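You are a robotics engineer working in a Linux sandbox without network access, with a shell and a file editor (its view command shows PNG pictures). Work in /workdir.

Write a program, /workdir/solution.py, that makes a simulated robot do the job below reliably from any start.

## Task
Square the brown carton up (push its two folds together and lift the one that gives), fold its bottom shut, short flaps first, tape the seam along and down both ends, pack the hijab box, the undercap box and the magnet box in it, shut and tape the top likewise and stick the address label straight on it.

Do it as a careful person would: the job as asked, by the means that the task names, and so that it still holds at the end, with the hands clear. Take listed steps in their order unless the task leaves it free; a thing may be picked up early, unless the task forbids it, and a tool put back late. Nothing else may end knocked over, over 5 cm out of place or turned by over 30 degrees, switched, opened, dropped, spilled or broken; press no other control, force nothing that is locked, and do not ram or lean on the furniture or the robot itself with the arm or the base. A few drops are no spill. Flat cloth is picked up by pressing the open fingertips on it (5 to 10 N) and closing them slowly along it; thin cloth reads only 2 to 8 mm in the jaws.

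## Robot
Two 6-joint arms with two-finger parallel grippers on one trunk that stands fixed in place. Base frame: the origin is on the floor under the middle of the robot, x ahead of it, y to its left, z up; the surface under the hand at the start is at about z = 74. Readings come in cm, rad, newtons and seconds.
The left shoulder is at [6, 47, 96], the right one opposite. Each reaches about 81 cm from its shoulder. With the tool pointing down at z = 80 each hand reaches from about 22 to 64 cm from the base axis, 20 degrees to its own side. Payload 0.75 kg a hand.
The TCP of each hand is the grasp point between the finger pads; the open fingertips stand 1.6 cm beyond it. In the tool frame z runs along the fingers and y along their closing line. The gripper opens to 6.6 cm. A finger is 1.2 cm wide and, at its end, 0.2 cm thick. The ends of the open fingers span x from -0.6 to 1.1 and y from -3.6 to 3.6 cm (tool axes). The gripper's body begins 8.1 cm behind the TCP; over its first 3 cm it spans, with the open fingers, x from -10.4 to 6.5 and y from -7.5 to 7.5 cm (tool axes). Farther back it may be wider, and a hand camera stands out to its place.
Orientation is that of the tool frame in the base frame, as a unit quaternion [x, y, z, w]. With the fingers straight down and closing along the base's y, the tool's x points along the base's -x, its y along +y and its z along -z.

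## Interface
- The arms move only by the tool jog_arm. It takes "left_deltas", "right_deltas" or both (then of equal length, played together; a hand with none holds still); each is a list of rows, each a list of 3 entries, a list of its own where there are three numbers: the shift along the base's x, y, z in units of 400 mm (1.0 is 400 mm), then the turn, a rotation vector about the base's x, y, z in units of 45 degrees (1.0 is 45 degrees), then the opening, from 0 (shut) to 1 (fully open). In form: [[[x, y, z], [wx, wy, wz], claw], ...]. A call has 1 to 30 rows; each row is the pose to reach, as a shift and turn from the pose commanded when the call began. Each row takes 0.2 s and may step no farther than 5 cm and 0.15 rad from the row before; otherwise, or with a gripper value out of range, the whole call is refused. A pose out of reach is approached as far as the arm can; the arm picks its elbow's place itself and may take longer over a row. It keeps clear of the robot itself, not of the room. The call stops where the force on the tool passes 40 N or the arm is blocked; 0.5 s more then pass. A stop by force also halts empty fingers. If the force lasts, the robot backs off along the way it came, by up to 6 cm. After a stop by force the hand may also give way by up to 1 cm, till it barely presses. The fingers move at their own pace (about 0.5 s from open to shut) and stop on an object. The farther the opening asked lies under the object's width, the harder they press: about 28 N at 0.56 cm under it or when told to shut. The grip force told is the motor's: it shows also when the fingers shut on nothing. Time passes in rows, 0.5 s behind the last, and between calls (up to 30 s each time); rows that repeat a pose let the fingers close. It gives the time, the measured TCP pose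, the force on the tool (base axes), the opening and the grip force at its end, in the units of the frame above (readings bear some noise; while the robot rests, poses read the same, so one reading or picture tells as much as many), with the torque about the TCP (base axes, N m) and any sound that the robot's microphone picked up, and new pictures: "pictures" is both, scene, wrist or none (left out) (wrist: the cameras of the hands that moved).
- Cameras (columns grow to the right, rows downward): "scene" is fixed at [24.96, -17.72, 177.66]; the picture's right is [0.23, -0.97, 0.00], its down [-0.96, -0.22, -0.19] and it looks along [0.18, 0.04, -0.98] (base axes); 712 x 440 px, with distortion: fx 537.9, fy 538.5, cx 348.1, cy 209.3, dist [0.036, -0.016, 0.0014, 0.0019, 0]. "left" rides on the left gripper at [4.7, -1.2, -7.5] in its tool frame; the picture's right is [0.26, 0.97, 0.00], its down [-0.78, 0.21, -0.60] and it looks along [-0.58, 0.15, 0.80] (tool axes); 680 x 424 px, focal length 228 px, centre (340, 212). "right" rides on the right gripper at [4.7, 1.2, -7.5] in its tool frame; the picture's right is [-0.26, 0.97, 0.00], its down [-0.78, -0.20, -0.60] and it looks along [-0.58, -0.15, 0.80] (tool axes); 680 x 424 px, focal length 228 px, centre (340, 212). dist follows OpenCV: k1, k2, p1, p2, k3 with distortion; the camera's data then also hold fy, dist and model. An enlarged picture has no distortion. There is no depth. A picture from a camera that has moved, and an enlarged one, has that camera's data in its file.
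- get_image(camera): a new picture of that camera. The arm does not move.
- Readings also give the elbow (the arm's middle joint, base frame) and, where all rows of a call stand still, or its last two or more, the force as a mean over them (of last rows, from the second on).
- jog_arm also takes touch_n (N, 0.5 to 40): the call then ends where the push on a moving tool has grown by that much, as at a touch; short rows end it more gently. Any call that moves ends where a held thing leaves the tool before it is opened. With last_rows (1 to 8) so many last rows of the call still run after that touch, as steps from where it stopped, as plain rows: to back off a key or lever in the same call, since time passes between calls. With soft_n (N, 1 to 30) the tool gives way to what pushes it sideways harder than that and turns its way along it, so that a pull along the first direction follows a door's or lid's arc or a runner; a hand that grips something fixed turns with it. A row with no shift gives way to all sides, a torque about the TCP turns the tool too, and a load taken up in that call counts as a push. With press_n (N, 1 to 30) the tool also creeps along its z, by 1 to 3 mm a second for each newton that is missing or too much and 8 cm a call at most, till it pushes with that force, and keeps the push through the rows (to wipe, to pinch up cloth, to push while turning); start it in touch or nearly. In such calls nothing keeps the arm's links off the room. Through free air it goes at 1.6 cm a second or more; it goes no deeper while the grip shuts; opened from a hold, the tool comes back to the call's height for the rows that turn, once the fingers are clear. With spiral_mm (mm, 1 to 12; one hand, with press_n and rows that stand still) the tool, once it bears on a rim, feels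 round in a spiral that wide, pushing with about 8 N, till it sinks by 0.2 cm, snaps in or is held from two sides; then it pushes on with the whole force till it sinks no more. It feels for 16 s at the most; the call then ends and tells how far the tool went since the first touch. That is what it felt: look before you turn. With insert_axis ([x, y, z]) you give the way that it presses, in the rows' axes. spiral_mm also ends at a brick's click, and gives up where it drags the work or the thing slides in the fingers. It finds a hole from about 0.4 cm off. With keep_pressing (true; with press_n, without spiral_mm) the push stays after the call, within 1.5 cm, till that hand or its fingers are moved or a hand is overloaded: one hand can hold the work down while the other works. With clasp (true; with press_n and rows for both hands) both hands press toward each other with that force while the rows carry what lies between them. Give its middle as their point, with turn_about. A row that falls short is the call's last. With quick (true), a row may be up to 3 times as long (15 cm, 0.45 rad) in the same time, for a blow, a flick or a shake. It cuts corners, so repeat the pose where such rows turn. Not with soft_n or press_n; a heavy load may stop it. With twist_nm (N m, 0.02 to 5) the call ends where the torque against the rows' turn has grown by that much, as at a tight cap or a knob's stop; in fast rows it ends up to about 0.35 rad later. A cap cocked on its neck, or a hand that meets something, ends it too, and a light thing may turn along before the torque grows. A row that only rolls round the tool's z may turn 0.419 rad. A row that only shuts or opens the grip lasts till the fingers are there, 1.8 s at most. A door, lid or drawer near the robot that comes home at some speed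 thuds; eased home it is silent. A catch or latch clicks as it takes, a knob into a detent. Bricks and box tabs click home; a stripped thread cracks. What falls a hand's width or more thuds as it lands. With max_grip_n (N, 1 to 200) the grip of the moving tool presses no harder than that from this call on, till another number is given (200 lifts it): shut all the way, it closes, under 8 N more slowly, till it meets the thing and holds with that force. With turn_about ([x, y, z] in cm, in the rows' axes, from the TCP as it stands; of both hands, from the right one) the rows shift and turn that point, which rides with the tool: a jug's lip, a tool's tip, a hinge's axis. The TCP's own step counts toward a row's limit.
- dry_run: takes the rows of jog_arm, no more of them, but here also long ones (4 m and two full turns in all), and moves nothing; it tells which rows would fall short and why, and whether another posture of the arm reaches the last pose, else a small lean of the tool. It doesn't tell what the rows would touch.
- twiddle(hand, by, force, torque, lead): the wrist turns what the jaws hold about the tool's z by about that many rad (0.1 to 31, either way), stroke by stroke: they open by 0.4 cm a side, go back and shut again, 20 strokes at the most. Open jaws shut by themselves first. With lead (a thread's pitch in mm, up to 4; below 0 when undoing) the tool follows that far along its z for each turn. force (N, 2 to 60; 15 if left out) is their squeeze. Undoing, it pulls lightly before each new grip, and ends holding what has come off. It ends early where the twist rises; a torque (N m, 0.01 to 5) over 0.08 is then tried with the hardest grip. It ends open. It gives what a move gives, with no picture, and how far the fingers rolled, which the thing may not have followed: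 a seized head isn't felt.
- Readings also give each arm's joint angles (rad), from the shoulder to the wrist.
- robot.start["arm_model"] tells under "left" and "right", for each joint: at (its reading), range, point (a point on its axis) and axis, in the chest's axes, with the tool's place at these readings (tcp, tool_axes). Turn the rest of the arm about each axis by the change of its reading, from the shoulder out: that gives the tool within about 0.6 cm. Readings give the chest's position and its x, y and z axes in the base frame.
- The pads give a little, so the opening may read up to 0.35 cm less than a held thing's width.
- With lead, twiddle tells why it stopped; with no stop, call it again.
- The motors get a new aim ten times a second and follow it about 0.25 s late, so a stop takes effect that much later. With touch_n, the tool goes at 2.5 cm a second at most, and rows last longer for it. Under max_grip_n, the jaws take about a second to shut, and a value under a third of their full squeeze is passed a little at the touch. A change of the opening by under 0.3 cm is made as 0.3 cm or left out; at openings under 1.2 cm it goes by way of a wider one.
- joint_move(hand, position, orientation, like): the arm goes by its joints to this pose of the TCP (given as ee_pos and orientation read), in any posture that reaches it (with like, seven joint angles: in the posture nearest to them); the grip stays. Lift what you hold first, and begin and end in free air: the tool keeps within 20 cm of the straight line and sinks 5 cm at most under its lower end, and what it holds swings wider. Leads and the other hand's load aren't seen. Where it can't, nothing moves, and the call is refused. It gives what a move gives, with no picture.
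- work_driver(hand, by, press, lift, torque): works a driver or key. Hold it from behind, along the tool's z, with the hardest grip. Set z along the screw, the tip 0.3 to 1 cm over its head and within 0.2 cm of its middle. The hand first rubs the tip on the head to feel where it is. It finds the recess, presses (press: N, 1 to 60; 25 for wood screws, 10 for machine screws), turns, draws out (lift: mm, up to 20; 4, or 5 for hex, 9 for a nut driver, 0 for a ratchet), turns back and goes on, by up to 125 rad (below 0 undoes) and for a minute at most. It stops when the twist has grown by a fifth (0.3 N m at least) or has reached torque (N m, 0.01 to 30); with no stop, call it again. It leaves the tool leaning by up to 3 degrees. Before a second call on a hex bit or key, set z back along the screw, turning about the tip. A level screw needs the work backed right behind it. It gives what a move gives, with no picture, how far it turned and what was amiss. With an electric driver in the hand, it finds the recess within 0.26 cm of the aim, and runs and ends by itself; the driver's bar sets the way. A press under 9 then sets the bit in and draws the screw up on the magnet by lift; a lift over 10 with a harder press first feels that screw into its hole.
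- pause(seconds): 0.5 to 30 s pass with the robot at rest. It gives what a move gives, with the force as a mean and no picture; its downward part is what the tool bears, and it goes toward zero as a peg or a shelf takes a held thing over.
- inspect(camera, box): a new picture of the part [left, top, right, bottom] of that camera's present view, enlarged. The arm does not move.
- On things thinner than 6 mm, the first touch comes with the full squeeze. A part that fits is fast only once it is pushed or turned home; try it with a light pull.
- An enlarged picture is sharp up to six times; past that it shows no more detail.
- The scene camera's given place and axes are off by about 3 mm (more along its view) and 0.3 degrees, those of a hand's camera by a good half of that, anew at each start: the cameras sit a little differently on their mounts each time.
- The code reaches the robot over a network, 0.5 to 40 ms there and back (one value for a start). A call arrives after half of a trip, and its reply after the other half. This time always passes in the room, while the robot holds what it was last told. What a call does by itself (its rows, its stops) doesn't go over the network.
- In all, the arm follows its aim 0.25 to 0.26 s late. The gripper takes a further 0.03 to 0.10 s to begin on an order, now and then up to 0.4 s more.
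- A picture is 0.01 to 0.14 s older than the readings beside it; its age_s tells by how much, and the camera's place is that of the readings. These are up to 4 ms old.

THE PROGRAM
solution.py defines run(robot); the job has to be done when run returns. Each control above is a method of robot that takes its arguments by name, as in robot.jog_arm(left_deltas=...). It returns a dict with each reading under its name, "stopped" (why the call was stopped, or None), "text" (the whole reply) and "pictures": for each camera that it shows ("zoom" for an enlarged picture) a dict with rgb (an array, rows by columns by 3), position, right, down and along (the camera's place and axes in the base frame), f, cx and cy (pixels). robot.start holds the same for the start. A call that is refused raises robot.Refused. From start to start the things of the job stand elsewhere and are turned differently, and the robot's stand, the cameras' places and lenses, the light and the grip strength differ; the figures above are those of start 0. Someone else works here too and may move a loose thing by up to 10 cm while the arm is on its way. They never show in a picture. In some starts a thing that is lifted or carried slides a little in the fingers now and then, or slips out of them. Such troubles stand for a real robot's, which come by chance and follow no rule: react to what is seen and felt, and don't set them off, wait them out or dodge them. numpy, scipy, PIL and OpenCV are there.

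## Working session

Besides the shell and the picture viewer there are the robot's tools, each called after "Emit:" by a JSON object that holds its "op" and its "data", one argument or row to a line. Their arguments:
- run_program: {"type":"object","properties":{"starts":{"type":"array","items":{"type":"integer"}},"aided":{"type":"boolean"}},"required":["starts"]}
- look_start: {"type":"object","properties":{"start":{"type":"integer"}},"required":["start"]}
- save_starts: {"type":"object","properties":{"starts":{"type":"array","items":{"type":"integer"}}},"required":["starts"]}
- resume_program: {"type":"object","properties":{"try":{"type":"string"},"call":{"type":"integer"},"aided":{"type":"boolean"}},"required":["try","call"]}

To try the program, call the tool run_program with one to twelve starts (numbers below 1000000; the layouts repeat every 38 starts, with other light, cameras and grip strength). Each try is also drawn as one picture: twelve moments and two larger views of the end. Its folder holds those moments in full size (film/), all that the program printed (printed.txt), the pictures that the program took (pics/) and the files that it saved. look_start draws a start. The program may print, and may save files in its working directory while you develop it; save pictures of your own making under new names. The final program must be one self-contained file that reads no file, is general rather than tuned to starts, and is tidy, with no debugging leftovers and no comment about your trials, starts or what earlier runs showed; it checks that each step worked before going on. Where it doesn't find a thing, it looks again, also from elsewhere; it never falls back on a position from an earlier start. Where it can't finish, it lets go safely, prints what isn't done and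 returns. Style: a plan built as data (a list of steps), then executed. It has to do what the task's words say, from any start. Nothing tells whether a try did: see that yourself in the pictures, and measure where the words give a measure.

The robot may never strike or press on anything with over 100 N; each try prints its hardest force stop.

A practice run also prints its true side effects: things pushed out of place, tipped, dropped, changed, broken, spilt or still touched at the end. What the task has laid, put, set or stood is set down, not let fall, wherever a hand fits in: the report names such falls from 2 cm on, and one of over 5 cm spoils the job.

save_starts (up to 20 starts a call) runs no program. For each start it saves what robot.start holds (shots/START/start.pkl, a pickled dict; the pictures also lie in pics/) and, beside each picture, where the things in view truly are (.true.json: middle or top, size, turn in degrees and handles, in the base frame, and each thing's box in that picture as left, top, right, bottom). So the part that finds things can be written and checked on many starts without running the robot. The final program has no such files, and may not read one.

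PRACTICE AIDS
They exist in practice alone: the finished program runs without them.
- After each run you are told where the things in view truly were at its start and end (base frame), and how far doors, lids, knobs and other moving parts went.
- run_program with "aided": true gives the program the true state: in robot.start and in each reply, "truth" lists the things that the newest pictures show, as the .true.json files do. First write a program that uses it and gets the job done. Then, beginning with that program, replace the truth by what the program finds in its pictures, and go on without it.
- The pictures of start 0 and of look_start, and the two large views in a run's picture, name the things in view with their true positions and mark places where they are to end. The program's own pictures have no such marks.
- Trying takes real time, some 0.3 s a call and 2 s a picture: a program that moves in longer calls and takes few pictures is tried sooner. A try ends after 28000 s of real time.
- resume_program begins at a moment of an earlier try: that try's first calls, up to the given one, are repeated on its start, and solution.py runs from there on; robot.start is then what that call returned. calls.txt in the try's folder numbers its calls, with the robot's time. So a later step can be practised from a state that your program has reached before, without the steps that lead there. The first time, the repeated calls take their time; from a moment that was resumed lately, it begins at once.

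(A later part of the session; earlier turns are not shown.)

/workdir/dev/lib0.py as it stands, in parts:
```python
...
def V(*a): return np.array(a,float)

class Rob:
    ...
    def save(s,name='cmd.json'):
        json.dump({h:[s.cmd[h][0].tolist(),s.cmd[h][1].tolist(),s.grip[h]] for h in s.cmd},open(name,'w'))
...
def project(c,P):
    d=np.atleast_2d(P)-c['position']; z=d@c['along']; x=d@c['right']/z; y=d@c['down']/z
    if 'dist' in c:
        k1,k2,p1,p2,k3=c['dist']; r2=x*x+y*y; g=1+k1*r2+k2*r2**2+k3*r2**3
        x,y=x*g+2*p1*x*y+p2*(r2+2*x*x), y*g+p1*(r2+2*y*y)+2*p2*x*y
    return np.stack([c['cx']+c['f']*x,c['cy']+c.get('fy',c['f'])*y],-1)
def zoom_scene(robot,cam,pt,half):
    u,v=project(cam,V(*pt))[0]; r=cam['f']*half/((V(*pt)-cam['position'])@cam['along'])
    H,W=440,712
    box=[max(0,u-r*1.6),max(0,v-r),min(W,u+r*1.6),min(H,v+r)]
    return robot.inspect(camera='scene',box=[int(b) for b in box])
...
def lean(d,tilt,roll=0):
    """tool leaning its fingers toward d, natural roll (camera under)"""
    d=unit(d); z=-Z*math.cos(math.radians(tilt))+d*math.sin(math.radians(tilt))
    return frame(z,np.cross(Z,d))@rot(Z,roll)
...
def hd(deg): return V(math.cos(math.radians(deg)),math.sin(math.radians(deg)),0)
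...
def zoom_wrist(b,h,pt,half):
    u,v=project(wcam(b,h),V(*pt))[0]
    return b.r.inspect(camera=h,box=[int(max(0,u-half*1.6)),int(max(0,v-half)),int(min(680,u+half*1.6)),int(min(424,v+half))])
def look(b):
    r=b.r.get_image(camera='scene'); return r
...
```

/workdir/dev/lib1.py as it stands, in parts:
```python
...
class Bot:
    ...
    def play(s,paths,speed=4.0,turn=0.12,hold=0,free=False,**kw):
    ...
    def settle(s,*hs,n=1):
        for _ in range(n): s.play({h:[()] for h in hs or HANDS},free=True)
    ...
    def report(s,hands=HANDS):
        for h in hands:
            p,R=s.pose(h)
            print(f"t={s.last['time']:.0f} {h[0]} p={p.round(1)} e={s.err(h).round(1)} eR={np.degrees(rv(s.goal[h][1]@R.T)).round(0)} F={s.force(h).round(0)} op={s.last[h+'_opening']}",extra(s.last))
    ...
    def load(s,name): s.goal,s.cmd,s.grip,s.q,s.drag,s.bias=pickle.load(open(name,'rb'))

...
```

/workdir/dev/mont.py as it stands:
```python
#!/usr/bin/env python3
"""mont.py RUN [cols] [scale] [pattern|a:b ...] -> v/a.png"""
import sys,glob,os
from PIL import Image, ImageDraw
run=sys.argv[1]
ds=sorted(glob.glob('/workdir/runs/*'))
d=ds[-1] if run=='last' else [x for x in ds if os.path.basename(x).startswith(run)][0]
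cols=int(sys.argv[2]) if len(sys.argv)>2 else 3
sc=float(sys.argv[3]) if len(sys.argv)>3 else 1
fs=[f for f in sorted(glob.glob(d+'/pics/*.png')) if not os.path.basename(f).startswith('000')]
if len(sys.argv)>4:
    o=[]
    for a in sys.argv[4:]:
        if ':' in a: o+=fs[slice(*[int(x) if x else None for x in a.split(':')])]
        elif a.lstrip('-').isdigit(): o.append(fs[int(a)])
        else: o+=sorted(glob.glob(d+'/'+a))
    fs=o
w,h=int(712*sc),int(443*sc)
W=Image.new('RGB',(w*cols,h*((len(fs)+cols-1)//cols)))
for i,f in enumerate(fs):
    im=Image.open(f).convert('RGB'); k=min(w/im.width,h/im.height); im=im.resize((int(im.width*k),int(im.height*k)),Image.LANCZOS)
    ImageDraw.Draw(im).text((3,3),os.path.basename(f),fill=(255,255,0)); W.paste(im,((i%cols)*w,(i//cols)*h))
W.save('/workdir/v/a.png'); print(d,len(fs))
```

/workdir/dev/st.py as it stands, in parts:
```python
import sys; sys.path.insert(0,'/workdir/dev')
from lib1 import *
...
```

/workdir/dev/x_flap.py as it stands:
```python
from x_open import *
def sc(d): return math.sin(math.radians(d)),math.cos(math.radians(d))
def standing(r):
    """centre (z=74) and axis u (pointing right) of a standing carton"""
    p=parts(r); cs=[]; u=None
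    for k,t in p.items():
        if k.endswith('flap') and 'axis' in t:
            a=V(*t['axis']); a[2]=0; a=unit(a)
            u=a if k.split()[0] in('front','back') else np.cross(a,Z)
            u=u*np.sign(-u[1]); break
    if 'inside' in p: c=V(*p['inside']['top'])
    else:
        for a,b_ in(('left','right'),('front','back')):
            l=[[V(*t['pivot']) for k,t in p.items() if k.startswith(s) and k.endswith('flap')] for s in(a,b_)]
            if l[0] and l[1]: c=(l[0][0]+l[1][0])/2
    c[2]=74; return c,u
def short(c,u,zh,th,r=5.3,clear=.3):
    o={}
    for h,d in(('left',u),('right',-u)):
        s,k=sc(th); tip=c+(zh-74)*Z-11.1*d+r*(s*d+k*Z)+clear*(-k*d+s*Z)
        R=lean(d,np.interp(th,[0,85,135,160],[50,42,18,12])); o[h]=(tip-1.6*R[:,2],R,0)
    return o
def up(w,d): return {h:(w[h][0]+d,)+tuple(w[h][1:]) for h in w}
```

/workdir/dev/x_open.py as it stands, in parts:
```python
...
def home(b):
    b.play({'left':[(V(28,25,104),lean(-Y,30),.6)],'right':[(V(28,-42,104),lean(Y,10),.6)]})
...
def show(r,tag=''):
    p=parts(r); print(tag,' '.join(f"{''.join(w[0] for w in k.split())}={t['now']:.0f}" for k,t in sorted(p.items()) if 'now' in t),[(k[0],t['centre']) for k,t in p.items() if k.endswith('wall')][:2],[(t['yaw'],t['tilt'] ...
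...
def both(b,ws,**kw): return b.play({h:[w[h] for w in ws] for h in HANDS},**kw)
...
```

Emit:
{"op": "resume_program", "data": {
  "try": "032_start22",
  "call": 53,
  "aided": true
}}

```text
start 22: the program ran to its end; ended at 215 s after 25 calls; force stops 0; side effects: none; picture: runs/033_start22/film.png
truly, at the start (base frame, cm): brown carton middle [38.6, -7.2, 74.2], turned -85.0 degrees; hijab box middle [48.9, 30.0, 75.9], turned -92.0 degrees; brown carton inside top [34.2, -7.5, 81.8], turned -85.0 degrees; undercap box middle [47.6, 11.6, 75.7], turned 17.0 degrees; magnet box middle [34.1, 22.8, 75.3], turned -104.0 degrees; address label middle [60.0, 24.3, 81.5], turned -60.0 degrees; rung bracket middle [38.3, 40.5, 76.1], turned -90.0 degrees; brown carton left bottom flap middle [29.9, -4.4, 74.8], turned to 0.0 degrees (shut 90.0, open 0.0); brown carton front bottom flap middle [29.8, -7.9, 74.2], turned to 0.0 degrees (shut 90.0, open 0.0); rung bracket middle [44.1, 40.5, 76.1], turned -86.0 degrees; brown carton left wall middle [38.4, -3.7, 74.8], turned to 2.0 degrees (shut 90.0, open 0.0); rung bracket middle [32.5, 40.5, 76.1], turned -94.0 degrees; rung bracket middle [49.9, 40.5, 76.1], turned -94.0 degrees; brown carton back bottom flap middle [31.0, -22.8, 75.1], turned to 0.0 degrees (shut 90.0, open 0.0); brown carton back wall middle [39.9, -22.1, 75.1], turned to 178.0 degrees (shut 90.0, open 0.0); rung middle [46.5, 45.7, 75.9], turned 0.0 degrees
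truly, at the end (base frame, cm): brown carton middle [32.6, -10.0, 86.6], turned -89.0 degrees; hijab box middle [48.9, 30.0, 75.9], turned -92.0 degrees; brown carton inside top [40.3, -9.8, 91.1], turned -89.0 degrees; undercap box middle [47.6, 11.6, 75.7], turned 17.0 degrees; magnet box middle [34.1, 22.8, 75.3], turned -104.0 degrees; address label middle [60.0, 24.3, 81.5], turned -60.0 degrees; brown carton left bottom flap middle [40.0, -2.4, 92.8], turned to 66.5 degrees (shut 90.0, open 0.0); brown carton right bottom flap middle [40.6, -17.5, 91.2], turned to 92.0 degrees (shut 90.0, open 0.0); brown carton right wall middle [40.5, -21.3, 86.6], turned to 87.8 degrees (shut 90.0, open 0.0); brown carton left wall middle [40.1, 1.1, 86.6], turned to 87.8 degrees (shut 90.0, open 0.0); brown carton back bottom flap middle [48.0, -10.2, 95.5], turned to 0.1 degrees (shut 90.0, open 0.0); brown carton front bottom flap middle [32.5, -10.0, 95.5], turned to -1.4 degrees (shut 90.0, open 0.0); brown carton back wall middle [48.0, -10.2, 86.6], turned to 92.2 degrees (shut 90.0, open 0.0); brown carton left top flap middle [40.1, 1.0, 78.2], turned to 1.3 degrees (shut 90.0, open 0.0); brown carton front top flap middle [32.7, -10.0, 77.8], turned to 1.1 degrees (shut 90.0, open 0.0); brown carton back top flap middle [47.9, -10.2, 77.8], turned to 0.7 degrees (shut 90.0, open 0.0)
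truly, parts that move: brown carton left bottom flap turns from 90 (shut) to 0 (open) degrees: 0 at the start, 0 to 111.5 on the way, 66.5 at the end; brown carton front bottom flap turns from 90 (shut) to 0 (open) degrees: 0 at the start, -1.7 to 0.1 on the way, -1.4 at the end; brown carton left wall turns from 90 (shut) to 0 (open) degrees: 2 at the start, 2 to 94.4 on the way, 87.8 at the end; brown carton back bottom flap turns from 90 (shut) to 0 (open) degrees: 0 at the start, -0.5 to 1 on the way, 0.1 at the end; brown carton back wall turns from 90 (shut) to 0 (open) degrees: 178 at the start, 85.6 to 178 on the way, 92.2 at the end; brown carton right bottom flap turns from 90 (shut) to 0 (open) degrees: 0 at the start, 0 to 151.3 on the way, 92 at the end; brown carton right wall turns from 90 (shut) to 0 (open) degrees: 92.5 at the start, 87.2 to 94.4 on the way, 87.8 at the end; brown carton right top flap turns from 90 (shut) to 0 (open) degrees: 0 at the start, 0 to 0 on the way, 0 at the end
[40.4 -9.7 74. ] [-0.03 -1.    0.  ]
40 bbf=0 btf=0 bw=89 fbf=0 lbf=25 ltf=1 lw=91 rbf=26 rtf=0 rw=91 [('f', [32.7, -9.3, 86.6]), ('r', [39.8, -20.6, 86.6])] [(-93.0, 90)]
90 bbf=0 btf=-2 bw=89 fbf=0 lbf=75 ltf=1 lw=91 rbf=92 rtf=0 rw=91 [('f', [32.2, -9.2, 86.6]), ('r', [39.4, -20.5, 86.6])] [(-92.0, 90)]
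back bbf=0 btf=-1 bw=90 fbf=0 lbf=36 ltf=1 lw=90 rbf=45 rtf=0 rw=90 [('f', [31.9, -9.2, 86.6]), ('r', [39.2, -20.6, 86.6])] [(-92.0, 90)]
120 bbf=0 btf=5 bw=91 fbf=0 lbf=100 ltf=1 lw=89 rbf=117 rtf=0 rw=89 [('f', [32.7, -8.9, 86.6]), ('r', [40.1, -20.4, 86.6])] [(-91.0, 90)]
t=130 l p=[41.8 -2.2 91.9] e=[-1.2 -0.5 -1.6] eR=[ 2.  1. -2.] F=[-6. 10.  8.] op=0.0 
t=130 r p=[ 41.5 -17.4  92.1] e=[-1.3  0.7 -1.7] eR=[-1.  1.  2.] F=[-10. -10.  15.] op=0.0 
140 bbf=1 btf=7 bw=92 fbf=0 lbf=112 ltf=1 lw=88 rbf=140 rtf=0 rw=88 [('f', [33.0, -8.7, 86.6]), ('r', [40.5, -20.3, 86.6])] [(-91.0, 90)]
t=131 l p=[42.4 -1.2 91.6] e=[-1.7 -0.5 -2.6] eR=[ 3.  2. -2.] F=[-6.  9. 13.] op=0.0 
t=131 r p=[ 42.  -18.2  91.8] e=[-1.8  0.5 -2.8] eR=[-2.  3.  3.] F=[-11. -13.  23.] op=0.0 
back bbf=1 btf=1 bw=88 fbf=0 lbf=57 ltf=1 lw=92 rbf=71 rtf=0 rw=92 [('f', [32.1, -9.8, 86.6]), ('r', [39.6, -20.8, 86.6])] [(-91.0, 90)]
back 10 bbf=-0 btf=1 bw=88 fbf=0 lbf=66 ltf=1 lw=92 rbf=90 rtf=0 rw=92 [('f', [32.4, -10.2, 86.6]), ('r', [40.4, -20.9, 86.6])] [(-88.0, 90)]
back 30 bbf=0 btf=1 bw=92 fbf=-1 lbf=66 ltf=1 lw=88 rbf=92 rtf=0 rw=88 [('f', [32.6, -10.0, 86.6]), ('r', [40.5, -21.3, 86.6])] [(-89.0, 90)]
later bbf=0 bw=92 fbf=-1 ftf=1 lbf=66 ltf=1 lw=88 rbf=92 rtf=0 rw=88 [('f', [32.6, -10.0, 86.6]), ('r', [40.5, -21.3, 86.6])] [(-89.0, 90)]
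```

```bash
cd /workdir; cat >> dev/x_flap.py <<'E'
def long_(c,u,zh,th,r=5.5,clear=.5):
    o={}; n=np.cross(Z,u)
    for h,d,e,roll in(('left',u,n,-90),('right',-u,-n,90)):
        s,k=sc(th); tip=c+(zh-74)*Z-7.7*e+r*(s*e+k*Z)+(-k*e*clear+s*Z*.1)
        R=lean(d+.3*e*np.interp(th,[0,90],[1,.3]),42,roll); o[h]=(tip-1.6*R[:,2],R,0)
    return o
E
tail -3 runs/033_start22/calls.txt
cat > solution.py <<'E'
import sys; sys.path.insert(0,'/workdir/dev')
from x_flap import *
def run(robot):
    robot.start.update(robot.pause(seconds=.5))
    b=Bot(robot); r=look(b); c,u=standing(r); print(c,u); zh=91.65
    b.play({h:[(b.goal[h][0]+10*Z,)] for h in HANDS})
    both(b,[up(long_(c,u,zh,-20),8*Z),long_(c,u,zh,-20)],free=True); b.settle()
    for a,e in((-10,10),(20,30),(40,50),(60,70),(80,90)):
        both(b,[long_(c,u,zh,t) for t in range(a,e+1,10)],speed=1.5); show(look(b),e); print(b.err('left').round(1),b.err('right').round(1))
    both(b,[long_(c,u,zh,100)],speed=1.5); show(look(b),100); b.report()
    both(b,[long_(c,u,zh,t) for t in range(80,19,-10)],speed=1.5); show(look(b),'back')
    for T_ in(2,):
        both(b,[long_(c,u,zh,t) for t in range(30,96,5)],speed=1.5)
        for k in range(T_): b.last=robot.pause(seconds=30)
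        both(b,[long_(c,u,zh,t) for t in range(80,19,-10)],speed=1.5); show(look(b),'back %d'%T_)
E
```

```text
76 184.1 s get_image
77 214.6 s pause
78 214.6 s get_image
```

Emit:
{"op": "resume_program", "data": {
  "try": "033_start22",
  "call": 78,
  "aided": true
}}

```text
start 22: the program ran to its end; ended at 299 s after 24 calls; force stops 3, the hardest at 45 N; side effects: swap carton back bottom is still touched; swap carton front bottom is still touched; picture: runs/034_start22/film.png
truly, at the start (base frame, cm): brown carton middle [38.6, -7.2, 74.2], turned -85.0 degrees; hijab box middle [48.9, 30.0, 75.9], turned -92.0 degrees; brown carton inside top [34.2, -7.5, 81.8], turned -85.0 degrees; undercap box middle [47.6, 11.6, 75.7], turned 17.0 degrees; magnet box middle [34.1, 22.8, 75.3], turned -104.0 degrees; address label middle [60.0, 24.3, 81.5], turned -60.0 degrees; rung bracket middle [38.3, 40.5, 76.1], turned -90.0 degrees; brown carton left bottom flap middle [29.9, -4.4, 74.8], turned to 0.0 degrees (shut 90.0, open 0.0); brown carton front bottom flap middle [29.8, -7.9, 74.2], turned to 0.0 degrees (shut 90.0, open 0.0); rung bracket middle [44.1, 40.5, 76.1], turned -86.0 degrees; brown carton left wall middle [38.4, -3.7, 74.8], turned to 2.0 degrees (shut 90.0, open 0.0); rung bracket middle [32.5, 40.5, 76.1], turned -94.0 degrees; rung bracket middle [49.9, 40.5, 76.1], turned -94.0 degrees; brown carton back bottom flap middle [31.0, -22.8, 75.1], turned to 0.0 degrees (shut 90.0, open 0.0); brown carton back wall middle [39.9, -22.1, 75.1], turned to 178.0 degrees (shut 90.0, open 0.0); rung middle [46.5, 45.7, 75.9], turned 0.0 degrees
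truly, at the end (base frame, cm): brown carton middle [32.3, -9.8, 87.5], turned -105.0 degrees; hijab box middle [48.9, 30.0, 75.9], turned -92.0 degrees; brown carton inside top [39.7, -11.7, 92.0], turned -105.0 degrees; undercap box middle [47.6, 11.6, 75.7], turned 17.0 degrees; magnet box middle [34.1, 22.8, 75.3], turned -104.0 degrees; address label middle [60.0, 24.3, 81.5], turned -60.0 degrees; brown carton back bottom flap middle [46.9, -13.3, 96.4], turned to 4.3 degrees (shut 90.0, open 0.0); brown carton front bottom flap middle [32.9, -9.9, 96.4], turned to 9.9 degrees (shut 90.0, open 0.0); brown carton back wall middle [47.2, -13.4, 87.5], turned to 89.0 degrees (shut 90.0, open 0.0); brown carton left bottom flap middle [41.7, -4.2, 93.6], turned to 68.1 degrees (shut 90.0, open 0.0); brown carton right bottom flap middle [37.8, -18.7, 92.1], turned to 91.7 degrees (shut 90.0, open 0.0); brown carton left wall middle [42.6, -0.8, 87.5], turned to 91.0 degrees (shut 90.0, open 0.0); brown carton right wall middle [36.9, -22.4, 87.6], turned to 91.0 degrees (shut 90.0, open 0.0); brown carton back top flap middle [47.1, -13.5, 78.7], turned to 0.8 degrees (shut 90.0, open 0.0); brown carton front top flap middle [32.3, -9.9, 78.7], turned to 1.4 degrees (shut 90.0, open 0.0); brown carton left top flap middle [42.5, -0.9, 79.0], turned to 1.2 degrees (shut 90.0, open 0.0)
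truly, parts that move: brown carton left bottom flap turns from 90 (shut) to 0 (open) degrees: 0 at the start, 0 to 111.5 on the way, 68.1 at the end; brown carton front bottom flap turns from 90 (shut) to 0 (open) degrees: 0 at the start, -1.7 to 12.1 on the way, 9.9 at the end; brown carton left wall turns from 90 (shut) to 0 (open) degrees: 2 at the start, 2 to 92.6 on the way, 91 at the end; brown carton back bottom flap turns from 90 (shut) to 0 (open) degrees: 0 at the start, -0.5 to 6.7 on the way, 4.3 at the end; brown carton back wall turns from 90 (shut) to 0 (open) degrees: 178 at the start, 87.4 to 178 on the way, 89 at the end; brown carton right bottom flap turns from 90 (shut) to 0 (open) degrees: 0 at the start, 0 to 151.3 on the way, 91.7 at the end; brown carton right wall turns from 90 (shut) to 0 (open) degrees: 91.4 at the start, 87.2 to 92.6 on the way, 91 at the end; brown carton right top flap turns from 90 (shut) to 0 (open) degrees: 0 at the start, 0 to 0 on the way, 0 at the end
[40.3 -9.8 74. ] [-0.02 -1.    0.  ]
10 bbf=5 btf=1 bw=91 fbf=5 ftf=1 lbf=66 ltf=1 lw=89 rbf=92 rw=89 [('f', [32.7, -10.5, 86.7]), ('b', [48.0, -11.2, 86.6])] [(-92.0, 90)]
[0.8 0.3 0.1] [-0.9  0.6 -0.9]
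30 bbf=6 btf=1 bw=90 fbf=7 ftf=1 lbf=66 ltf=1 lw=90 rbf=92 rw=90 [('f', [32.1, -11.6, 86.6]), ('b', [47.5, -12.3, 86.6])] [(-93.0, 90)]
[ 3.   1.3 -0.4] [-2.1  1.4 -1.4]
50 bbf=4 btf=0 bw=89 fbf=10 ftf=1 lbf=67 ltf=1 lw=91 rbf=92 rw=91 [('f', [32.1, -12.3, 86.6]), ('b', [47.4, -13.4, 86.6])] [(-95.0, 90)]
[ 4.4  2.1 -1.6] [-3.8  2.7 -2.6]
70 bbf=2 btf=-0 bw=88 fbf=12 ftf=2 lbf=67 ltf=1 lw=92 rbf=92 rw=92 [('f', [32.0, -13.0, 86.6]), ('b', [47.3, -14.2, 86.6])] [(-97.0, 90)]
[ 5.4  2.9 -3.2] [-5.2  3.6 -4.3]
   STOP stopped in row 2 (left hand): the force on the tool passed its limit at 40 N (the readings are from after the stop); the commanded pose is now the mea
90 bbf=2 btf=0 bw=88 fbf=8 ftf=0 lbf=67 ltf=1 lw=92 rbf=92 rw=92 [('f', [32.4, -13.1, 86.6]), ('b', [47.7, -14.7, 86.6])] [(-98.0, 90)]
[0. 0. 0.] [0. 0. 0.]
   STOP stopped in row 7 (right hand): the force on the tool passed its limit at 45 N (the readings are from after the stop); the commanded pose is now the me
100 bbf=4 btf=2 bw=89 fbf=6 ftf=-0 lbf=67 ltf=1 lw=91 rbf=92 rw=91 [('f', [32.7, -12.8, 86.6]), ('b', [47.9, -15.1, 86.6])] [(-100.0, 90)]
t=228 l p=[ 31.3 -11.9  96.2] e=[0. 0. 0.] eR=[0. 0. 0.] F=[  8. -13.  -0.] op=0.0 
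t=228 r p=[ 48.7 -14.9  98.8] e=[0. 0. 0.] eR=[0. 0. 0.] F=[-10.  -4.  -2.] op=0.0 
back bbf=7 btf=-1 bw=90 fbf=7 ftf=1 lbf=67 ltf=1 lw=90 rbf=92 rw=90 [('f', [31.4, -10.0, 88.5]), ('b', [46.5, -12.7, 87.0])] [(-101.0, 96)]
   STOP stopped in row 13 (right hand): the force on the tool passed its limit at 40 N (the readings are from after the stop); the commanded pose is now the m
back 2 bbf=4 btf=1 bw=89 fbf=10 ftf=1 lbf=68 ltf=1 lw=91 rbf=92 rw=91 [('f', [32.3, -9.8, 87.5]), ('b', [47.2, -13.4, 87.5])] [(-105.0, 90)]
```

```bash
cd /workdir; cat >> dev/x_flap.py <<'E'
def crease_pose(c,u,zh,inw,upw,g=1,tilt=20,off=3):
    o={}; n=np.cross(Z,u); R=lean(n,tilt)
    for h,d in(('left',u),('right',-u)):
        o[h]=(c+(zh-74+upw)*Z+(inw-11.1)*d+off*n-1.6*R[:,2],R,g)
    return o
def crease(b,c,u,zh):
    P=lambda *a,**k: crease_pose(c,u,zh,*a,**k)
    both(b,[P(-7,14),P(-7,6)],free=True); b.settle()
    both(b,[P(-3.4,5.5),P(-1,4.5),P(1,2.7),P(1.6,.5)],speed=1.5); show(look(b),'in'); b.report()
    both(b,[P(1.4,-2.8)],speed=1); show(look(b),'down'); b.report()
    both(b,[P(1.2,-2.8,.75),P(1,-2.8,.5),P(.9,-2.8,.3),P(.9,-2.8,.1)],hold=4,max_grip_n=14); show(look(b),'pinch'); b.report()
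    b.last=b.r.pause(seconds=10); show(look(b),'held')
    both(b,[P(1.2,-2.8,1)],hold=2); both(b,[P(1.2,2,1),P(-2,14,1)],speed=2); show(look(b),'free')
E
cat > solution.py <<'E'
import sys; sys.path.insert(0,'/workdir/dev')
from x_flap import *
def run(robot):
    robot.start.update(robot.pause(seconds=.5))
    b=Bot(robot); r=look(b); c,u=standing(r); print(c,u)
    b.play({h:[(b.goal[h][0]+8*Z,)] for h in HANDS})
    crease(b,c,u,91.3)
E
```

```text
(no output)
```

Emit:
{"op": "resume_program", "data": {
  "try": "032_start22",
  "call": 53,
  "aided": true
}}

```text
start 22: the program ran to its end; ended at 148 s after 16 calls; force stops 0; side effects: none; picture: runs/035_start22/film.png
truly, at the start (base frame, cm): brown carton middle [38.6, -7.2, 74.2], turned -85.0 degrees; hijab box middle [48.9, 30.0, 75.9], turned -92.0 degrees; brown carton inside top [34.2, -7.5, 81.8], turned -85.0 degrees; undercap box middle [47.6, 11.6, 75.7], turned 17.0 degrees; magnet box middle [34.1, 22.8, 75.3], turned -104.0 degrees; address label middle [60.0, 24.3, 81.5], turned -60.0 degrees; rung bracket middle [38.3, 40.5, 76.1], turned -90.0 degrees; brown carton left bottom flap middle [29.9, -4.4, 74.8], turned to 0.0 degrees (shut 90.0, open 0.0); brown carton front bottom flap middle [29.8, -7.9, 74.2], turned to 0.0 degrees (shut 90.0, open 0.0); rung bracket middle [44.1, 40.5, 76.1], turned -86.0 degrees; brown carton left wall middle [38.4, -3.7, 74.8], turned to 2.0 degrees (shut 90.0, open 0.0); rung bracket middle [32.5, 40.5, 76.1], turned -94.0 degrees; rung bracket middle [49.9, 40.5, 76.1], turned -94.0 degrees; brown carton back bottom flap middle [31.0, -22.8, 75.1], turned to 0.0 degrees (shut 90.0, open 0.0); brown carton back wall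 middle [39.9, -22.1, 75.1], turned to 178.0 degrees (shut 90.0, open 0.0); rung middle [46.5, 45.7, 75.9], turned 0.0 degrees
truly, at the end (base frame, cm): brown carton middle [33.0, -10.1, 86.6], turned -94.0 degrees; hijab box middle [48.9, 30.0, 75.9], turned -92.0 degrees; brown carton inside top [40.7, -10.6, 91.1], turned -94.0 degrees; undercap box middle [47.6, 11.6, 75.7], turned 17.0 degrees; magnet box middle [34.1, 22.8, 75.3], turned -104.0 degrees; address label middle [60.0, 24.3, 81.5], turned -60.0 degrees; brown carton left bottom flap middle [41.4, -2.9, 90.4], turned to 104.6 degrees (shut 90.0, open 0.0); brown carton back bottom flap middle [48.4, -10.5, 95.5], turned to 0.0 degrees (shut 90.0, open 0.0); brown carton right bottom flap middle [40.1, -17.8, 90.3], turned to 104.8 degrees (shut 90.0, open 0.0); brown carton left wall middle [41.5, 0.8, 86.6], turned to 92.3 degrees (shut 90.0, open 0.0); brown carton front bottom flap middle [33.1, -10.1, 95.5], turned to 0.1 degrees (shut 90.0, open 0.0); brown carton right wall middle [40.0, -21.5, 86.6], turned to 92.3 degrees (shut 90.0, open 0.0); brown carton back wall middle [48.4, -10.5, 86.6], turned to 87.7 degrees (shut 90.0, open 0.0); brown carton left top flap middle [41.5, 0.7, 78.2], turned to 1.4 degrees (shut 90.0, open 0.0); brown carton back top flap middle [48.4, -10.5, 77.8], turned to 0.4 degrees (shut 90.0, open 0.0); brown carton front top flap middle [33.1, -10.1, 77.8], turned to 0.7 degrees (shut 90.0, open 0.0)
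truly, parts that move: brown carton left bottom flap turns from 90 (shut) to 0 (open) degrees: 0 at the start, 0 to 172 on the way, 104.6 at the end; brown carton front bottom flap turns from 90 (shut) to 0 (open) degrees: 0 at the start, 0 to 0.1 on the way, 0.1 at the end; brown carton left wall turns from 90 (shut) to 0 (open) degrees: 2 at the start, 2 to 93.7 on the way, 92.3 at the end; brown carton back bottom flap turns from 90 (shut) to 0 (open) degrees: 0 at the start, 0 to 0 on the way, 0 at the end; brown carton back wall turns from 90 (shut) to 0 (open) degrees: 178 at the start, 86.3 to 178 on the way, 87.7 at the end; brown carton right bottom flap turns from 90 (shut) to 0 (open) degrees: 0 at the start, 0 to 172 on the way, 104.8 at the end; brown carton right wall turns from 90 (shut) to 0 (open) degrees: 91.4 at the start, 90.3 to 93.7 on the way, 92.3 at the end; brown carton right top flap turns from 90 (shut) to 0 (open) degrees: 0 at the start, 0 to 0 on the way, 0 at the end
[40.4 -9.7 74. ] [-0.03 -1.    0.  ]
in bbf=0 btf=3 bw=89 fbf=0 lbf=70 ltf=1 lw=91 rbf=80 rtf=0 rw=91 [('f', [33.1, -9.3, 86.6]), ('r', [40.2, -20.7, 86.6])] [(-93.0, 90)]
t=127 l p=[43.7 -0.2 94.9] e=[-0.6 -0.  -1.6] eR=[ 1.  1. -1.] F=[ 1. -2.  8.] op=6.59 
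t=127 r p=[ 42.8 -19.5  94.3] e=[-0.2  0.2 -1. ] eR=[-1.  1.  1.] F=[1. 2. 8.] op=6.59 
down bbf=0 btf=2 bw=90 fbf=0 lbf=114 ltf=1 lw=90 rbf=126 rtf=0 rw=90 [('f', [33.0, -9.1, 86.6]), ('r', [40.1, -20.6, 86.6])] [(-93.0, 90)]
t=129 l p=[43.4  0.  91. ] e=[-0.2 -0.1 -1. ] eR=[ 1.  0. -0.] F=[ 3. -6.  7.] op=6.59 
t=129 r p=[ 42.7 -19.6  91. ] e=[-0.1  0.1 -0.9] eR=[-1.  1.  0.] F=[1. 2. 8.] op=6.59 
   STOP stopped in row 5 (left hand): the held thing left the tool; the commanded pose is now the measured one
pinch bbf=0 btf=1 bw=87 fbf=0 lbf=163 ltf=1 lw=93 rbf=172 rtf=0 rw=93 [('f', [33.0, -9.9, 86.6]), ('l', [41.5, 1.1, 86.7])] [(-94.0, 90)]
t=134 l p=[43.4  0.5 90.6] e=[0. 0. 0.] eR=[0. 0. 0.] F=[ 2. -0.  0.] op=1.16 
t=134 r p=[ 42.6 -20.3  90.4] e=[0. 0. 0.] eR=[0. 0. 0.] F=[-2. -3. -1.] op=0.69 
held bbf=0 btf=0 bw=86 fbf=0 lbf=172 ltf=1 lw=94 rbf=172 rtf=0 rw=94 [('f', [33.1, -10.1, 86.7]), ('l', [41.6, 1.0, 86.6])] [(-94.0, 90)]
   WARN left [ 0.96  0.86  0.2  -0.29  1.85  0.82] -0.2
free bbf=0 btf=0 bw=88 fbf=0 lbf=105 ltf=1 lw=92 rbf=105 rtf=0 rw=92 [('f', [33.0, -10.1, 86.6]), ('l', [41.5, 0.8, 86.6])] [(-94.0, 90)]
```

```bash
cd /workdir; python3 - <<'E'
s=open('dev/x_flap.py').read()
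i=s.index('def crease(b')
s=s[:i]+'''def crease(b,c,u,zh,angle=150):
    P=lambda *a,**k: crease_pose(c,u,zh,*a,**k)
    both(b,[P(-7,11),P(-7,6)],free=True); b.settle()
    both(b,[P(-3.4,5.5),P(-1,4.5),P(1,2.7),P(1.6,.5),P(1.4,-3.4)],speed=1.5); show(look(b),'down'); b.report()
    w={h:.55+(zh-b.tip(h)[2])*math.tan(math.radians(180-angle)) for h in HANDS}; print(w)
    both(b,[{h:P(w[h]/2-.2,-3.4,(6.6+(w[h]-6.6)*k)/6.6)[h] for h in HANDS} for k in(.3,.6,1)],hold=4); show(look(b),'pinch'); b.report()
    b.last=b.r.pause(seconds=12); show(look(b),'held')
    both(b,[P(1.2,-3.4,1)],hold=2); both(b,[P(1.2,2,1),P(-6,11,1)],speed=2); show(look(b),'free')
def fold_long(b,c,u,zh):
    both(b,[up(long_(c,u,zh,-20),6*Z),long_(c,u,zh,-20)],free=True); b.settle()
    for a,e in((-10,30),(40,70),(80,100)):
        both(b,[long_(c,u,zh,t) for t in range(a,e+1,10)],speed=1.5); show(look(b),e); print(b.err('left').round(1),b.err('right').round(1))
    b.last=b.r.pause(seconds=15); show(look(b),'held')
    both(b,[long_(c,u,zh,t) for t in range(80,29,-10)],speed=1.5); show(look(b),'back')
'''
open('dev/x_flap.py','w').write(s)
E
cat > solution.py <<'E'
import sys; sys.path.insert(0,'/workdir/dev')
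from x_flap import *
def run(robot):
    robot.start.update(robot.pause(seconds=.5))
    b=Bot(robot); r=look(b); c,u=standing(r); print(c,u)
    b.play({h:[(b.goal[h][0]+5*Z,)] for h in HANDS})
    crease(b,c,u,91.3); c,u=standing(look(b))
    fold_long(b,c,u,91.65)
    b.play({h:[(b.goal[h][0]+5*Z,)] for h in HANDS}); home(b); r=look(b); show(r)
    print([t for t in r['truth'] if 'gun' in t['name']])
E
```

```text
(no output)
```

Emit:
{"op": "resume_program", "data": {
  "try": "032_start22",
  "call": 53,
  "aided": true
}}

```text
start 22: the program ran to its end; ended at 176 s after 30 calls; force stops 0; side effects: none; picture: runs/036_start22/film.png
truly, at the start (base frame, cm): brown carton middle [38.6, -7.2, 74.2], turned -85.0 degrees; hijab box middle [48.9, 30.0, 75.9], turned -92.0 degrees; brown carton inside top [34.2, -7.5, 81.8], turned -85.0 degrees; undercap box middle [47.6, 11.6, 75.7], turned 17.0 degrees; magnet box middle [34.1, 22.8, 75.3], turned -104.0 degrees; address label middle [60.0, 24.3, 81.5], turned -60.0 degrees; rung bracket middle [38.3, 40.5, 76.1], turned -90.0 degrees; brown carton left bottom flap middle [29.9, -4.4, 74.8], turned to 0.0 degrees (shut 90.0, open 0.0); brown carton front bottom flap middle [29.8, -7.9, 74.2], turned to 0.0 degrees (shut 90.0, open 0.0); rung bracket middle [44.1, 40.5, 76.1], turned -86.0 degrees; brown carton left wall middle [38.4, -3.7, 74.8], turned to 2.0 degrees (shut 90.0, open 0.0); rung bracket middle [32.5, 40.5, 76.1], turned -94.0 degrees; rung bracket middle [49.9, 40.5, 76.1], turned -94.0 degrees; brown carton back bottom flap middle [31.0, -22.8, 75.1], turned to 0.0 degrees (shut 90.0, open 0.0); brown carton back wall middle [39.9, -22.1, 75.1], turned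 to 178.0 degrees (shut 90.0, open 0.0); rung middle [46.5, 45.7, 75.9], turned 0.0 degrees
truly, at the end (base frame, cm): brown carton middle [31.4, -10.5, 86.6], turned -95.0 degrees; hijab box middle [48.9, 30.0, 75.9], turned -92.0 degrees; brown carton inside top [39.0, -11.3, 91.1], turned -95.0 degrees; undercap box middle [47.6, 11.6, 75.7], turned 17.0 degrees; magnet box middle [34.1, 22.8, 75.3], turned -104.0 degrees; address label middle [60.0, 24.3, 81.5], turned -60.0 degrees; brown carton right wall middle [38.0, -22.4, 86.6], turned to 90.0 degrees (shut 90.0, open 0.0); brown carton right bottom flap middle [38.3, -18.6, 91.0], turned to 95.2 degrees (shut 90.0, open 0.0); brown carton front bottom flap middle [34.4, -10.8, 94.1], turned to 51.5 degrees (shut 90.0, open 0.0); brown carton left wall middle [40.1, -0.1, 86.6], turned to 90.0 degrees (shut 90.0, open 0.0); rung bracket middle [32.5, 40.5, 76.1], turned -94.0 degrees; brown carton left bottom flap middle [39.7, -3.9, 90.9], turned to 96.1 degrees (shut 90.0, open 0.0); brown carton right top flap middle [38.0, -22.4, 78.2], turned to 0.0 degrees (shut 90.0, open 0.0); brown carton back bottom flap middle [43.6, -11.7, 94.0], turned to 53.4 degrees (shut 90.0, open 0.0); rung bracket middle [44.1, 40.5, 76.1], turned -86.0 degrees; brown carton left top flap middle [40.1, -0.2, 78.2], turned to 1.3 degrees (shut 90.0, open 0.0)
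truly, parts that move: brown carton left bottom flap turns from 90 (shut) to 0 (open) degrees: 0 at the start, 0 to 158.3 on the way, 96.1 at the end; brown carton front bottom flap turns from 90 (shut) to 0 (open) degrees: 0 at the start, 0 to 87.7 on the way, 51.5 at the end; brown carton left wall turns from 90 (shut) to 0 (open) degrees: 2 at the start, 2 to 91.4 on the way, 90 at the end; brown carton back bottom flap turns from 90 (shut) to 0 (open) degrees: 0 at the start, 0 to 90.6 on the way, 53.4 at the end; brown carton back wall turns from 90 (shut) to 0 (open) degrees: 178 at the start, 88.6 to 178 on the way, 90 at the end; brown carton right bottom flap turns from 90 (shut) to 0 (open) degrees: 0 at the start, 0 to 156.9 on the way, 95.2 at the end; brown carton right wall turns from 90 (shut) to 0 (open) degrees: 91.4 at the start, 88 to 91.4 on the way, 90 at the end; brown carton right top flap turns from 90 (shut) to 0 (open) degrees: 0 at the start, 0 to 0 on the way, 0 at the end
[40.4 -9.7 74. ] [-0.03 -1.    0.  ]
down bbf=0 btf=2 bw=89 fbf=0 lbf=119 ltf=1 lw=91 rbf=131 rtf=0 rw=91 [('f', [33.0, -9.2, 86.6]), ('r', [40.1, -20.7, 86.6])] [(-93.0, 90)]
t=128 l p=[43.6 -0.1 90.4] e=[-0.5  0.  -1. ] eR=[ 1.  0. -1.] F=[ 1. -2.  8.] op=6.59 
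t=128 r p=[ 42.7 -19.4  90.3] e=[-0.1 -0.1 -0.9] eR=[-1.  1.  1.] F=[1. 2. 8.] op=6.59 
{'left': np.float64(1.9366680959903992), 'right': np.float64(2.0098073621705836)}
   STOP stopped in row 4 (right hand): the held thing left the tool; the commanded pose is now the measured one
pinch bbf=0 btf=0 bw=92 fbf=0 lbf=158 ltf=1 lw=88 rbf=157 rtf=0 rw=88 [('f', [32.6, -9.3, 86.6]), ('l', [40.9, 1.2, 86.6])] [(-93.0, 90)]
t=130 l p=[43.   0.2 89.3] e=[0. 0. 0.] eR=[0. 0. 0.] F=[  7. -11.   4.] op=1.86 
t=130 r p=[ 42.4 -19.8  89.8] e=[0. 0. 0.] eR=[0. 0. 0.] F=[-2. -2. -1.] op=1.92 
held bbf=0 btf=0 bw=92 fbf=0 lbf=158 ltf=1 lw=88 rbf=157 rtf=0 rw=88 [('f', [32.6, -9.3, 86.6]), ('l', [40.8, 1.3, 86.6])] [(-93.0, 90)]
free bbf=0 btf=0 bw=92 fbf=0 lbf=96 ltf=1 lw=88 rbf=95 rtf=0 rw=88 [('f', [32.5, -9.4, 86.6]), ('r', [39.6, -21.2, 86.6])] [(-93.0, 90)]
30 bbf=13 btf=0 bw=91 fbf=16 ftf=1 lbf=96 ltf=1 lw=89 rbf=95 rtf=0 rw=89 [('f', [31.9, -10.5, 86.6]), ('b', [47.2, -11.9, 86.6])] [(-95.0, 90)]
[ 2.   0.9 -0.4] [-1.3  1.4 -0.6]
70 bbf=48 bw=90 fbf=50 ftf=2 lbf=96 ltf=1 lw=90 rbf=95 rtf=0 rw=90 [('f', [31.6, -10.7, 86.6]), ('b', [46.9, -12.2, 86.6])] [(-95.0, 90)]
[ 2.5  1.4 -0.9] [-1.4  1.5 -1.3]
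100 bbf=88 bw=90 fbf=84 ftf=1 lbf=96 ltf=1 lw=90 rbf=95 rtf=0 rw=90 [('f', [31.7, -10.7, 86.6]), ('b', [47.0, -12.1, 86.6])] [(-95.0, 90)]
[ 0.6  0.5 -0.9] [-0.7  0.8 -1.2]
held bbf=91 bw=90 fbf=88 ftf=2 lbf=96 ltf=1 lw=90 rbf=95 rtf=0 rw=90 [('f', [31.6, -10.7, 86.6]), ('b', [46.9, -12.1, 86.6])] [(-95.0, 90)]
back bbf=53 bw=90 fbf=52 ftf=2 lbf=96 ltf=1 lw=90 rbf=95 rtf=0 rw=90 [('f', [31.4, -10.5, 86.6]), ('b', [46.7, -12.0, 86.6])] [(-95.0, 90)]
 bbf=53 fbf=52 lbf=96 ltf=1 lw=90 rbf=95 rtf=0 rw=90 [('f', [31.4, -10.5, 86.6]), ('r', [38.0, -22.4, 86.6])] [(-95.0, 90)]
[]
```

```bash
cd /workdir; tail -1 runs/036_start22/calls.txt; grep -h -o '{"name": "red tape gun[^}]*}' -r shots/22 shots/0 shots/5 | head -5; python3 - <<'E'
import json,glob
for s in (0,5,22):
  for f in glob.glob(f'shots/{s}/pics/*.true.json'):
    for t in json.load(open(f))['things']:
        if 'gun' in t['name']: print(s,t)
E
cat > solution.py <<'E'
import sys; sys.path.insert(0,'/workdir/dev')
from x_flap import *
def run(robot):
    robot.start.update(robot.pause(seconds=.5))
    b=Bot(robot); G=V(62,-46,77)
    b.go('right',V(50,-46,98),lean(X,15),1)
    for p,R in((V(62,-46,90),lean(X,35)),(V(62,-36,86),lean(-Y+.6*X,62))):
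        b.go('right',p,R,1); b.settle('right'); r=robot.get_image(camera='right'); print([t for t in r['truth'] if 'gun' in t['name']])
        zoom_wrist(b,'right',G,130)
    b.go('right',V(40,-42,100),lean(X,15),1)
    zoom_scene(robot,r0(robot),V(58,-46,77),13)
def r0(robot): return robot.get_image(camera='scene')['pictures']['scene']
E
```

```text
83 175.8 s get_image
```

Emit:
{"op": "resume_program", "data": {
  "try": "036_start22",
  "call": 83,
  "aided": true
}}

```text
start 22: the program ran to its end; ended at 188 s after 13 calls; force stops 0; side effects: none; picture: runs/037_start22/film.png
truly, at the start (base frame, cm): brown carton middle [38.6, -7.2, 74.2], turned -85.0 degrees; hijab box middle [48.9, 30.0, 75.9], turned -92.0 degrees; brown carton inside top [34.2, -7.5, 81.8], turned -85.0 degrees; undercap box middle [47.6, 11.6, 75.7], turned 17.0 degrees; magnet box middle [34.1, 22.8, 75.3], turned -104.0 degrees; address label middle [60.0, 24.3, 81.5], turned -60.0 degrees; rung bracket middle [38.3, 40.5, 76.1], turned -90.0 degrees; brown carton left bottom flap middle [29.9, -4.4, 74.8], turned to 0.0 degrees (shut 90.0, open 0.0); brown carton front bottom flap middle [29.8, -7.9, 74.2], turned to 0.0 degrees (shut 90.0, open 0.0); rung bracket middle [44.1, 40.5, 76.1], turned -86.0 degrees; brown carton left wall middle [38.4, -3.7, 74.8], turned to 2.0 degrees (shut 90.0, open 0.0); rung bracket middle [32.5, 40.5, 76.1], turned -94.0 degrees; rung bracket middle [49.9, 40.5, 76.1], turned -94.0 degrees; brown carton back bottom flap middle [31.0, -22.8, 75.1], turned to 0.0 degrees (shut 90.0, open 0.0); brown carton back wall middle [39.9, -22.1, 75.1], turned to 178.0 degrees (shut 90.0, open 0.0); rung middle [46.5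, 45.7, 75.9], turned 0.0 degrees
truly, at the end (base frame, cm): brown carton middle [31.4, -10.5, 86.6], turned -95.0 degrees; hijab box middle [48.9, 30.0, 75.9], turned -92.0 degrees; brown carton inside top [39.0, -11.3, 91.1], turned -95.0 degrees; undercap box middle [47.6, 11.6, 75.7], turned 17.0 degrees; magnet box middle [34.1, 22.8, 75.3], turned -104.0 degrees; address label middle [60.0, 24.3, 81.5], turned -60.0 degrees; brown carton right wall middle [38.0, -22.4, 86.6], turned to 90.0 degrees (shut 90.0, open 0.0); brown carton right bottom flap middle [38.3, -18.6, 91.0], turned to 95.2 degrees (shut 90.0, open 0.0); brown carton right top flap middle [38.0, -22.4, 78.2], turned to 0.0 degrees (shut 90.0, open 0.0); brown carton back bottom flap middle [43.6, -11.7, 94.0], turned to 53.4 degrees (shut 90.0, open 0.0); red tape gun middle [59.9, -46.1, 76.9], turned 10.0 degrees; brown carton front bottom flap middle [34.4, -10.8, 94.1], turned to 51.5 degrees (shut 90.0, open 0.0); brown carton left wall middle [40.1, -0.1, 86.6], turned to 90.0 degrees (shut 90.0, open 0.0); brown carton back wall middle [46.7, -12.0, 86.6], turned to 90.0 degrees (shut 90.0, open 0.0); brown carton left bottom flap middle [39.7, -3.9, 90.9], turned to 96.1 degrees (shut 90.0, open 0.0); rung bracket middle [44.1, 40.5, 76.1], turned -86.0 degrees
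truly, parts that move: brown carton left bottom flap turns from 90 (shut) to 0 (open) degrees: 0 at the start, 0 to 158.3 on the way, 96.1 at the end; brown carton front bottom flap turns from 90 (shut) to 0 (open) degrees: 0 at the start, 0 to 87.7 on the way, 51.5 at the end; brown carton left wall turns from 90 (shut) to 0 (open) degrees: 2 at the start, 2 to 91.4 on the way, 90 at the end; brown carton back bottom flap turns from 90 (shut) to 0 (open) degrees: 0 at the start, 0 to 90.6 on the way, 53.4 at the end; brown carton back wall turns from 90 (shut) to 0 (open) degrees: 178 at the start, 88.6 to 178 on the way, 90 at the end; brown carton right bottom flap turns from 90 (shut) to 0 (open) degrees: 0 at the start, 0 to 156.9 on the way, 95.2 at the end; brown carton right wall turns from 90 (shut) to 0 (open) degrees: 91.4 at the start, 88 to 91.4 on the way, 90 at the end; brown carton right top flap turns from 90 (shut) to 0 (open) degrees: 0 at the start, 0 to 0 on the way, 0 at the end
[{'name': 'red tape gun', 'centre': [59.9, -46.1, 76.9], 'size': [30.7, 12.5, 5.8], 'yaw': 10.0, 'tilt': 0, 'foot_top_z': [74.0, 79.8], 'handles': [[51.0, -49.5, 76.9]]}]
[{'name': 'red tape gun', 'centre': [59.9, -46.1, 76.9], 'size': [30.7, 12.5, 5.8], 'yaw': 10.0, 'tilt': 0, 'foot_top_z': [74.0, 79.8], 'handles': [[51.0, -49.5, 76.9]]}]
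```

```bash
cd /workdir; ls runs/037_start22/pics; python3 dev/mont.py last 2 1 'pics/*zoom.png' 'pics/08[0-9]_right.png'
```

```text
103_scene.json
103_scene.png
108_right.json
108_right.png
109_zoom.json
109_zoom.png
113_right.json
113_right.png
114_zoom.json
114_zoom.png
116_scene.json
116_scene.png
117_zoom.json
117_zoom.png
/workdir/runs/037_start22 3
```

View /workdir/v/a.png

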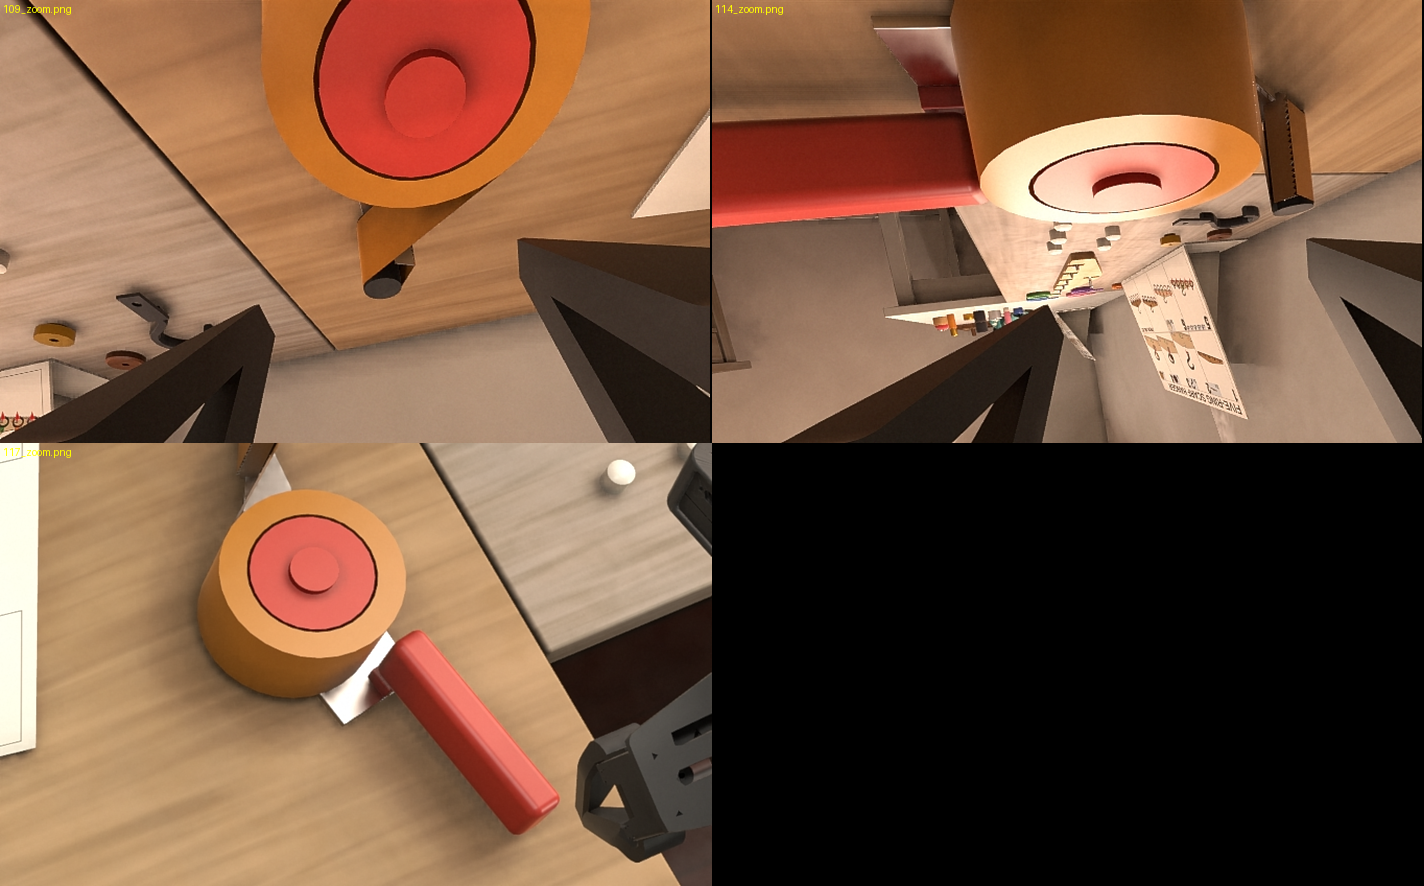

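```bash
cd /workdir; cat > dev/vis0.py <<'E'
from lib0 import *
from PIL import Image
def loadpic(f):
    c=json.load(open(f[:-4]+'.json')); c={k:(np.array(v,float) if isinstance(v,list) else v) for k,v in c.items()}
    c['rgb']=np.array(Image.open(f).convert('RGB')); return c
def rect(c,o,e1,e2,n1,n2,res):
    i,j=np.meshgrid(np.arange(n1),np.arange(n2)); P=o+i[...,None]*res*e1+j[...,None]*res*e2
    uv=project(c,P.reshape(-1,3)).reshape(n2,n1,2).astype(np.float32)
    return cv2.remap(c['rgb'],uv[...,0],uv[...,1],cv2.INTER_LINEAR)
def grid(im,res,a0,b0,sa=1,sb=1,step=2):
    im=im.copy()
    for k in range(-60,61,step):
        x=int(round((k-a0)*sa/res)); y=int(round((k-b0)*sb/res))
        if 0<=x<im.shape[1]: im[::4,x]=(0,255,255); cv2.putText(im,str(k),(x+1,10),0,.35,(0,0,255))
        if 0<=y<im.shape[0]: im[y,::4]=(0,255,255); cv2.putText(im,str(k),(0,y-1),0,.35,(0,0,255))
    return im
E
cat runs/037_start22/pics/117_zoom.json; echo; cat runs/037_start22/pics/108_right.json; python3 - <<'E'
import sys; sys.path.insert(0,'dev')
from vis0 import *
a=hd(10); l=hd(100); G=V(59.9,-46.1,0); res=.04
ims=[]
for f,z in(('117_zoom',79.3),('117_zoom',78.2),('108_right',79.3)):
    c=loadpic(f'runs/037_start22/pics/{f}.png')
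    ims.append(grid(rect(c,G-17*a+8*l+z*Z,a,-l,850,400,res),res,-17,8,1,-1))
Image.fromarray(np.vstack(ims)).save('v/a.png')
E
```

```text
{"position": [24.42, 11.15, 175.62], "right": [-0.3962, -0.9182, 0.0], "down": [-0.8953, 0.3863, -0.2216], "along": [0.2035, -0.0878, -0.9751], "f": 1840.5, "cx": -307.8, "cy": 738.0, "age_s": 0.045}
{"position": [53.4, -45.0, 93.11], "right": [0.2107, 0.9689, 0.1301], "down": [0.3043, -0.1915, 0.9331], "along": [0.929, -0.157, -0.3352], "f": 228.2, "cx": 340.0, "cy": 212.0, "age_s": 0.046}
```

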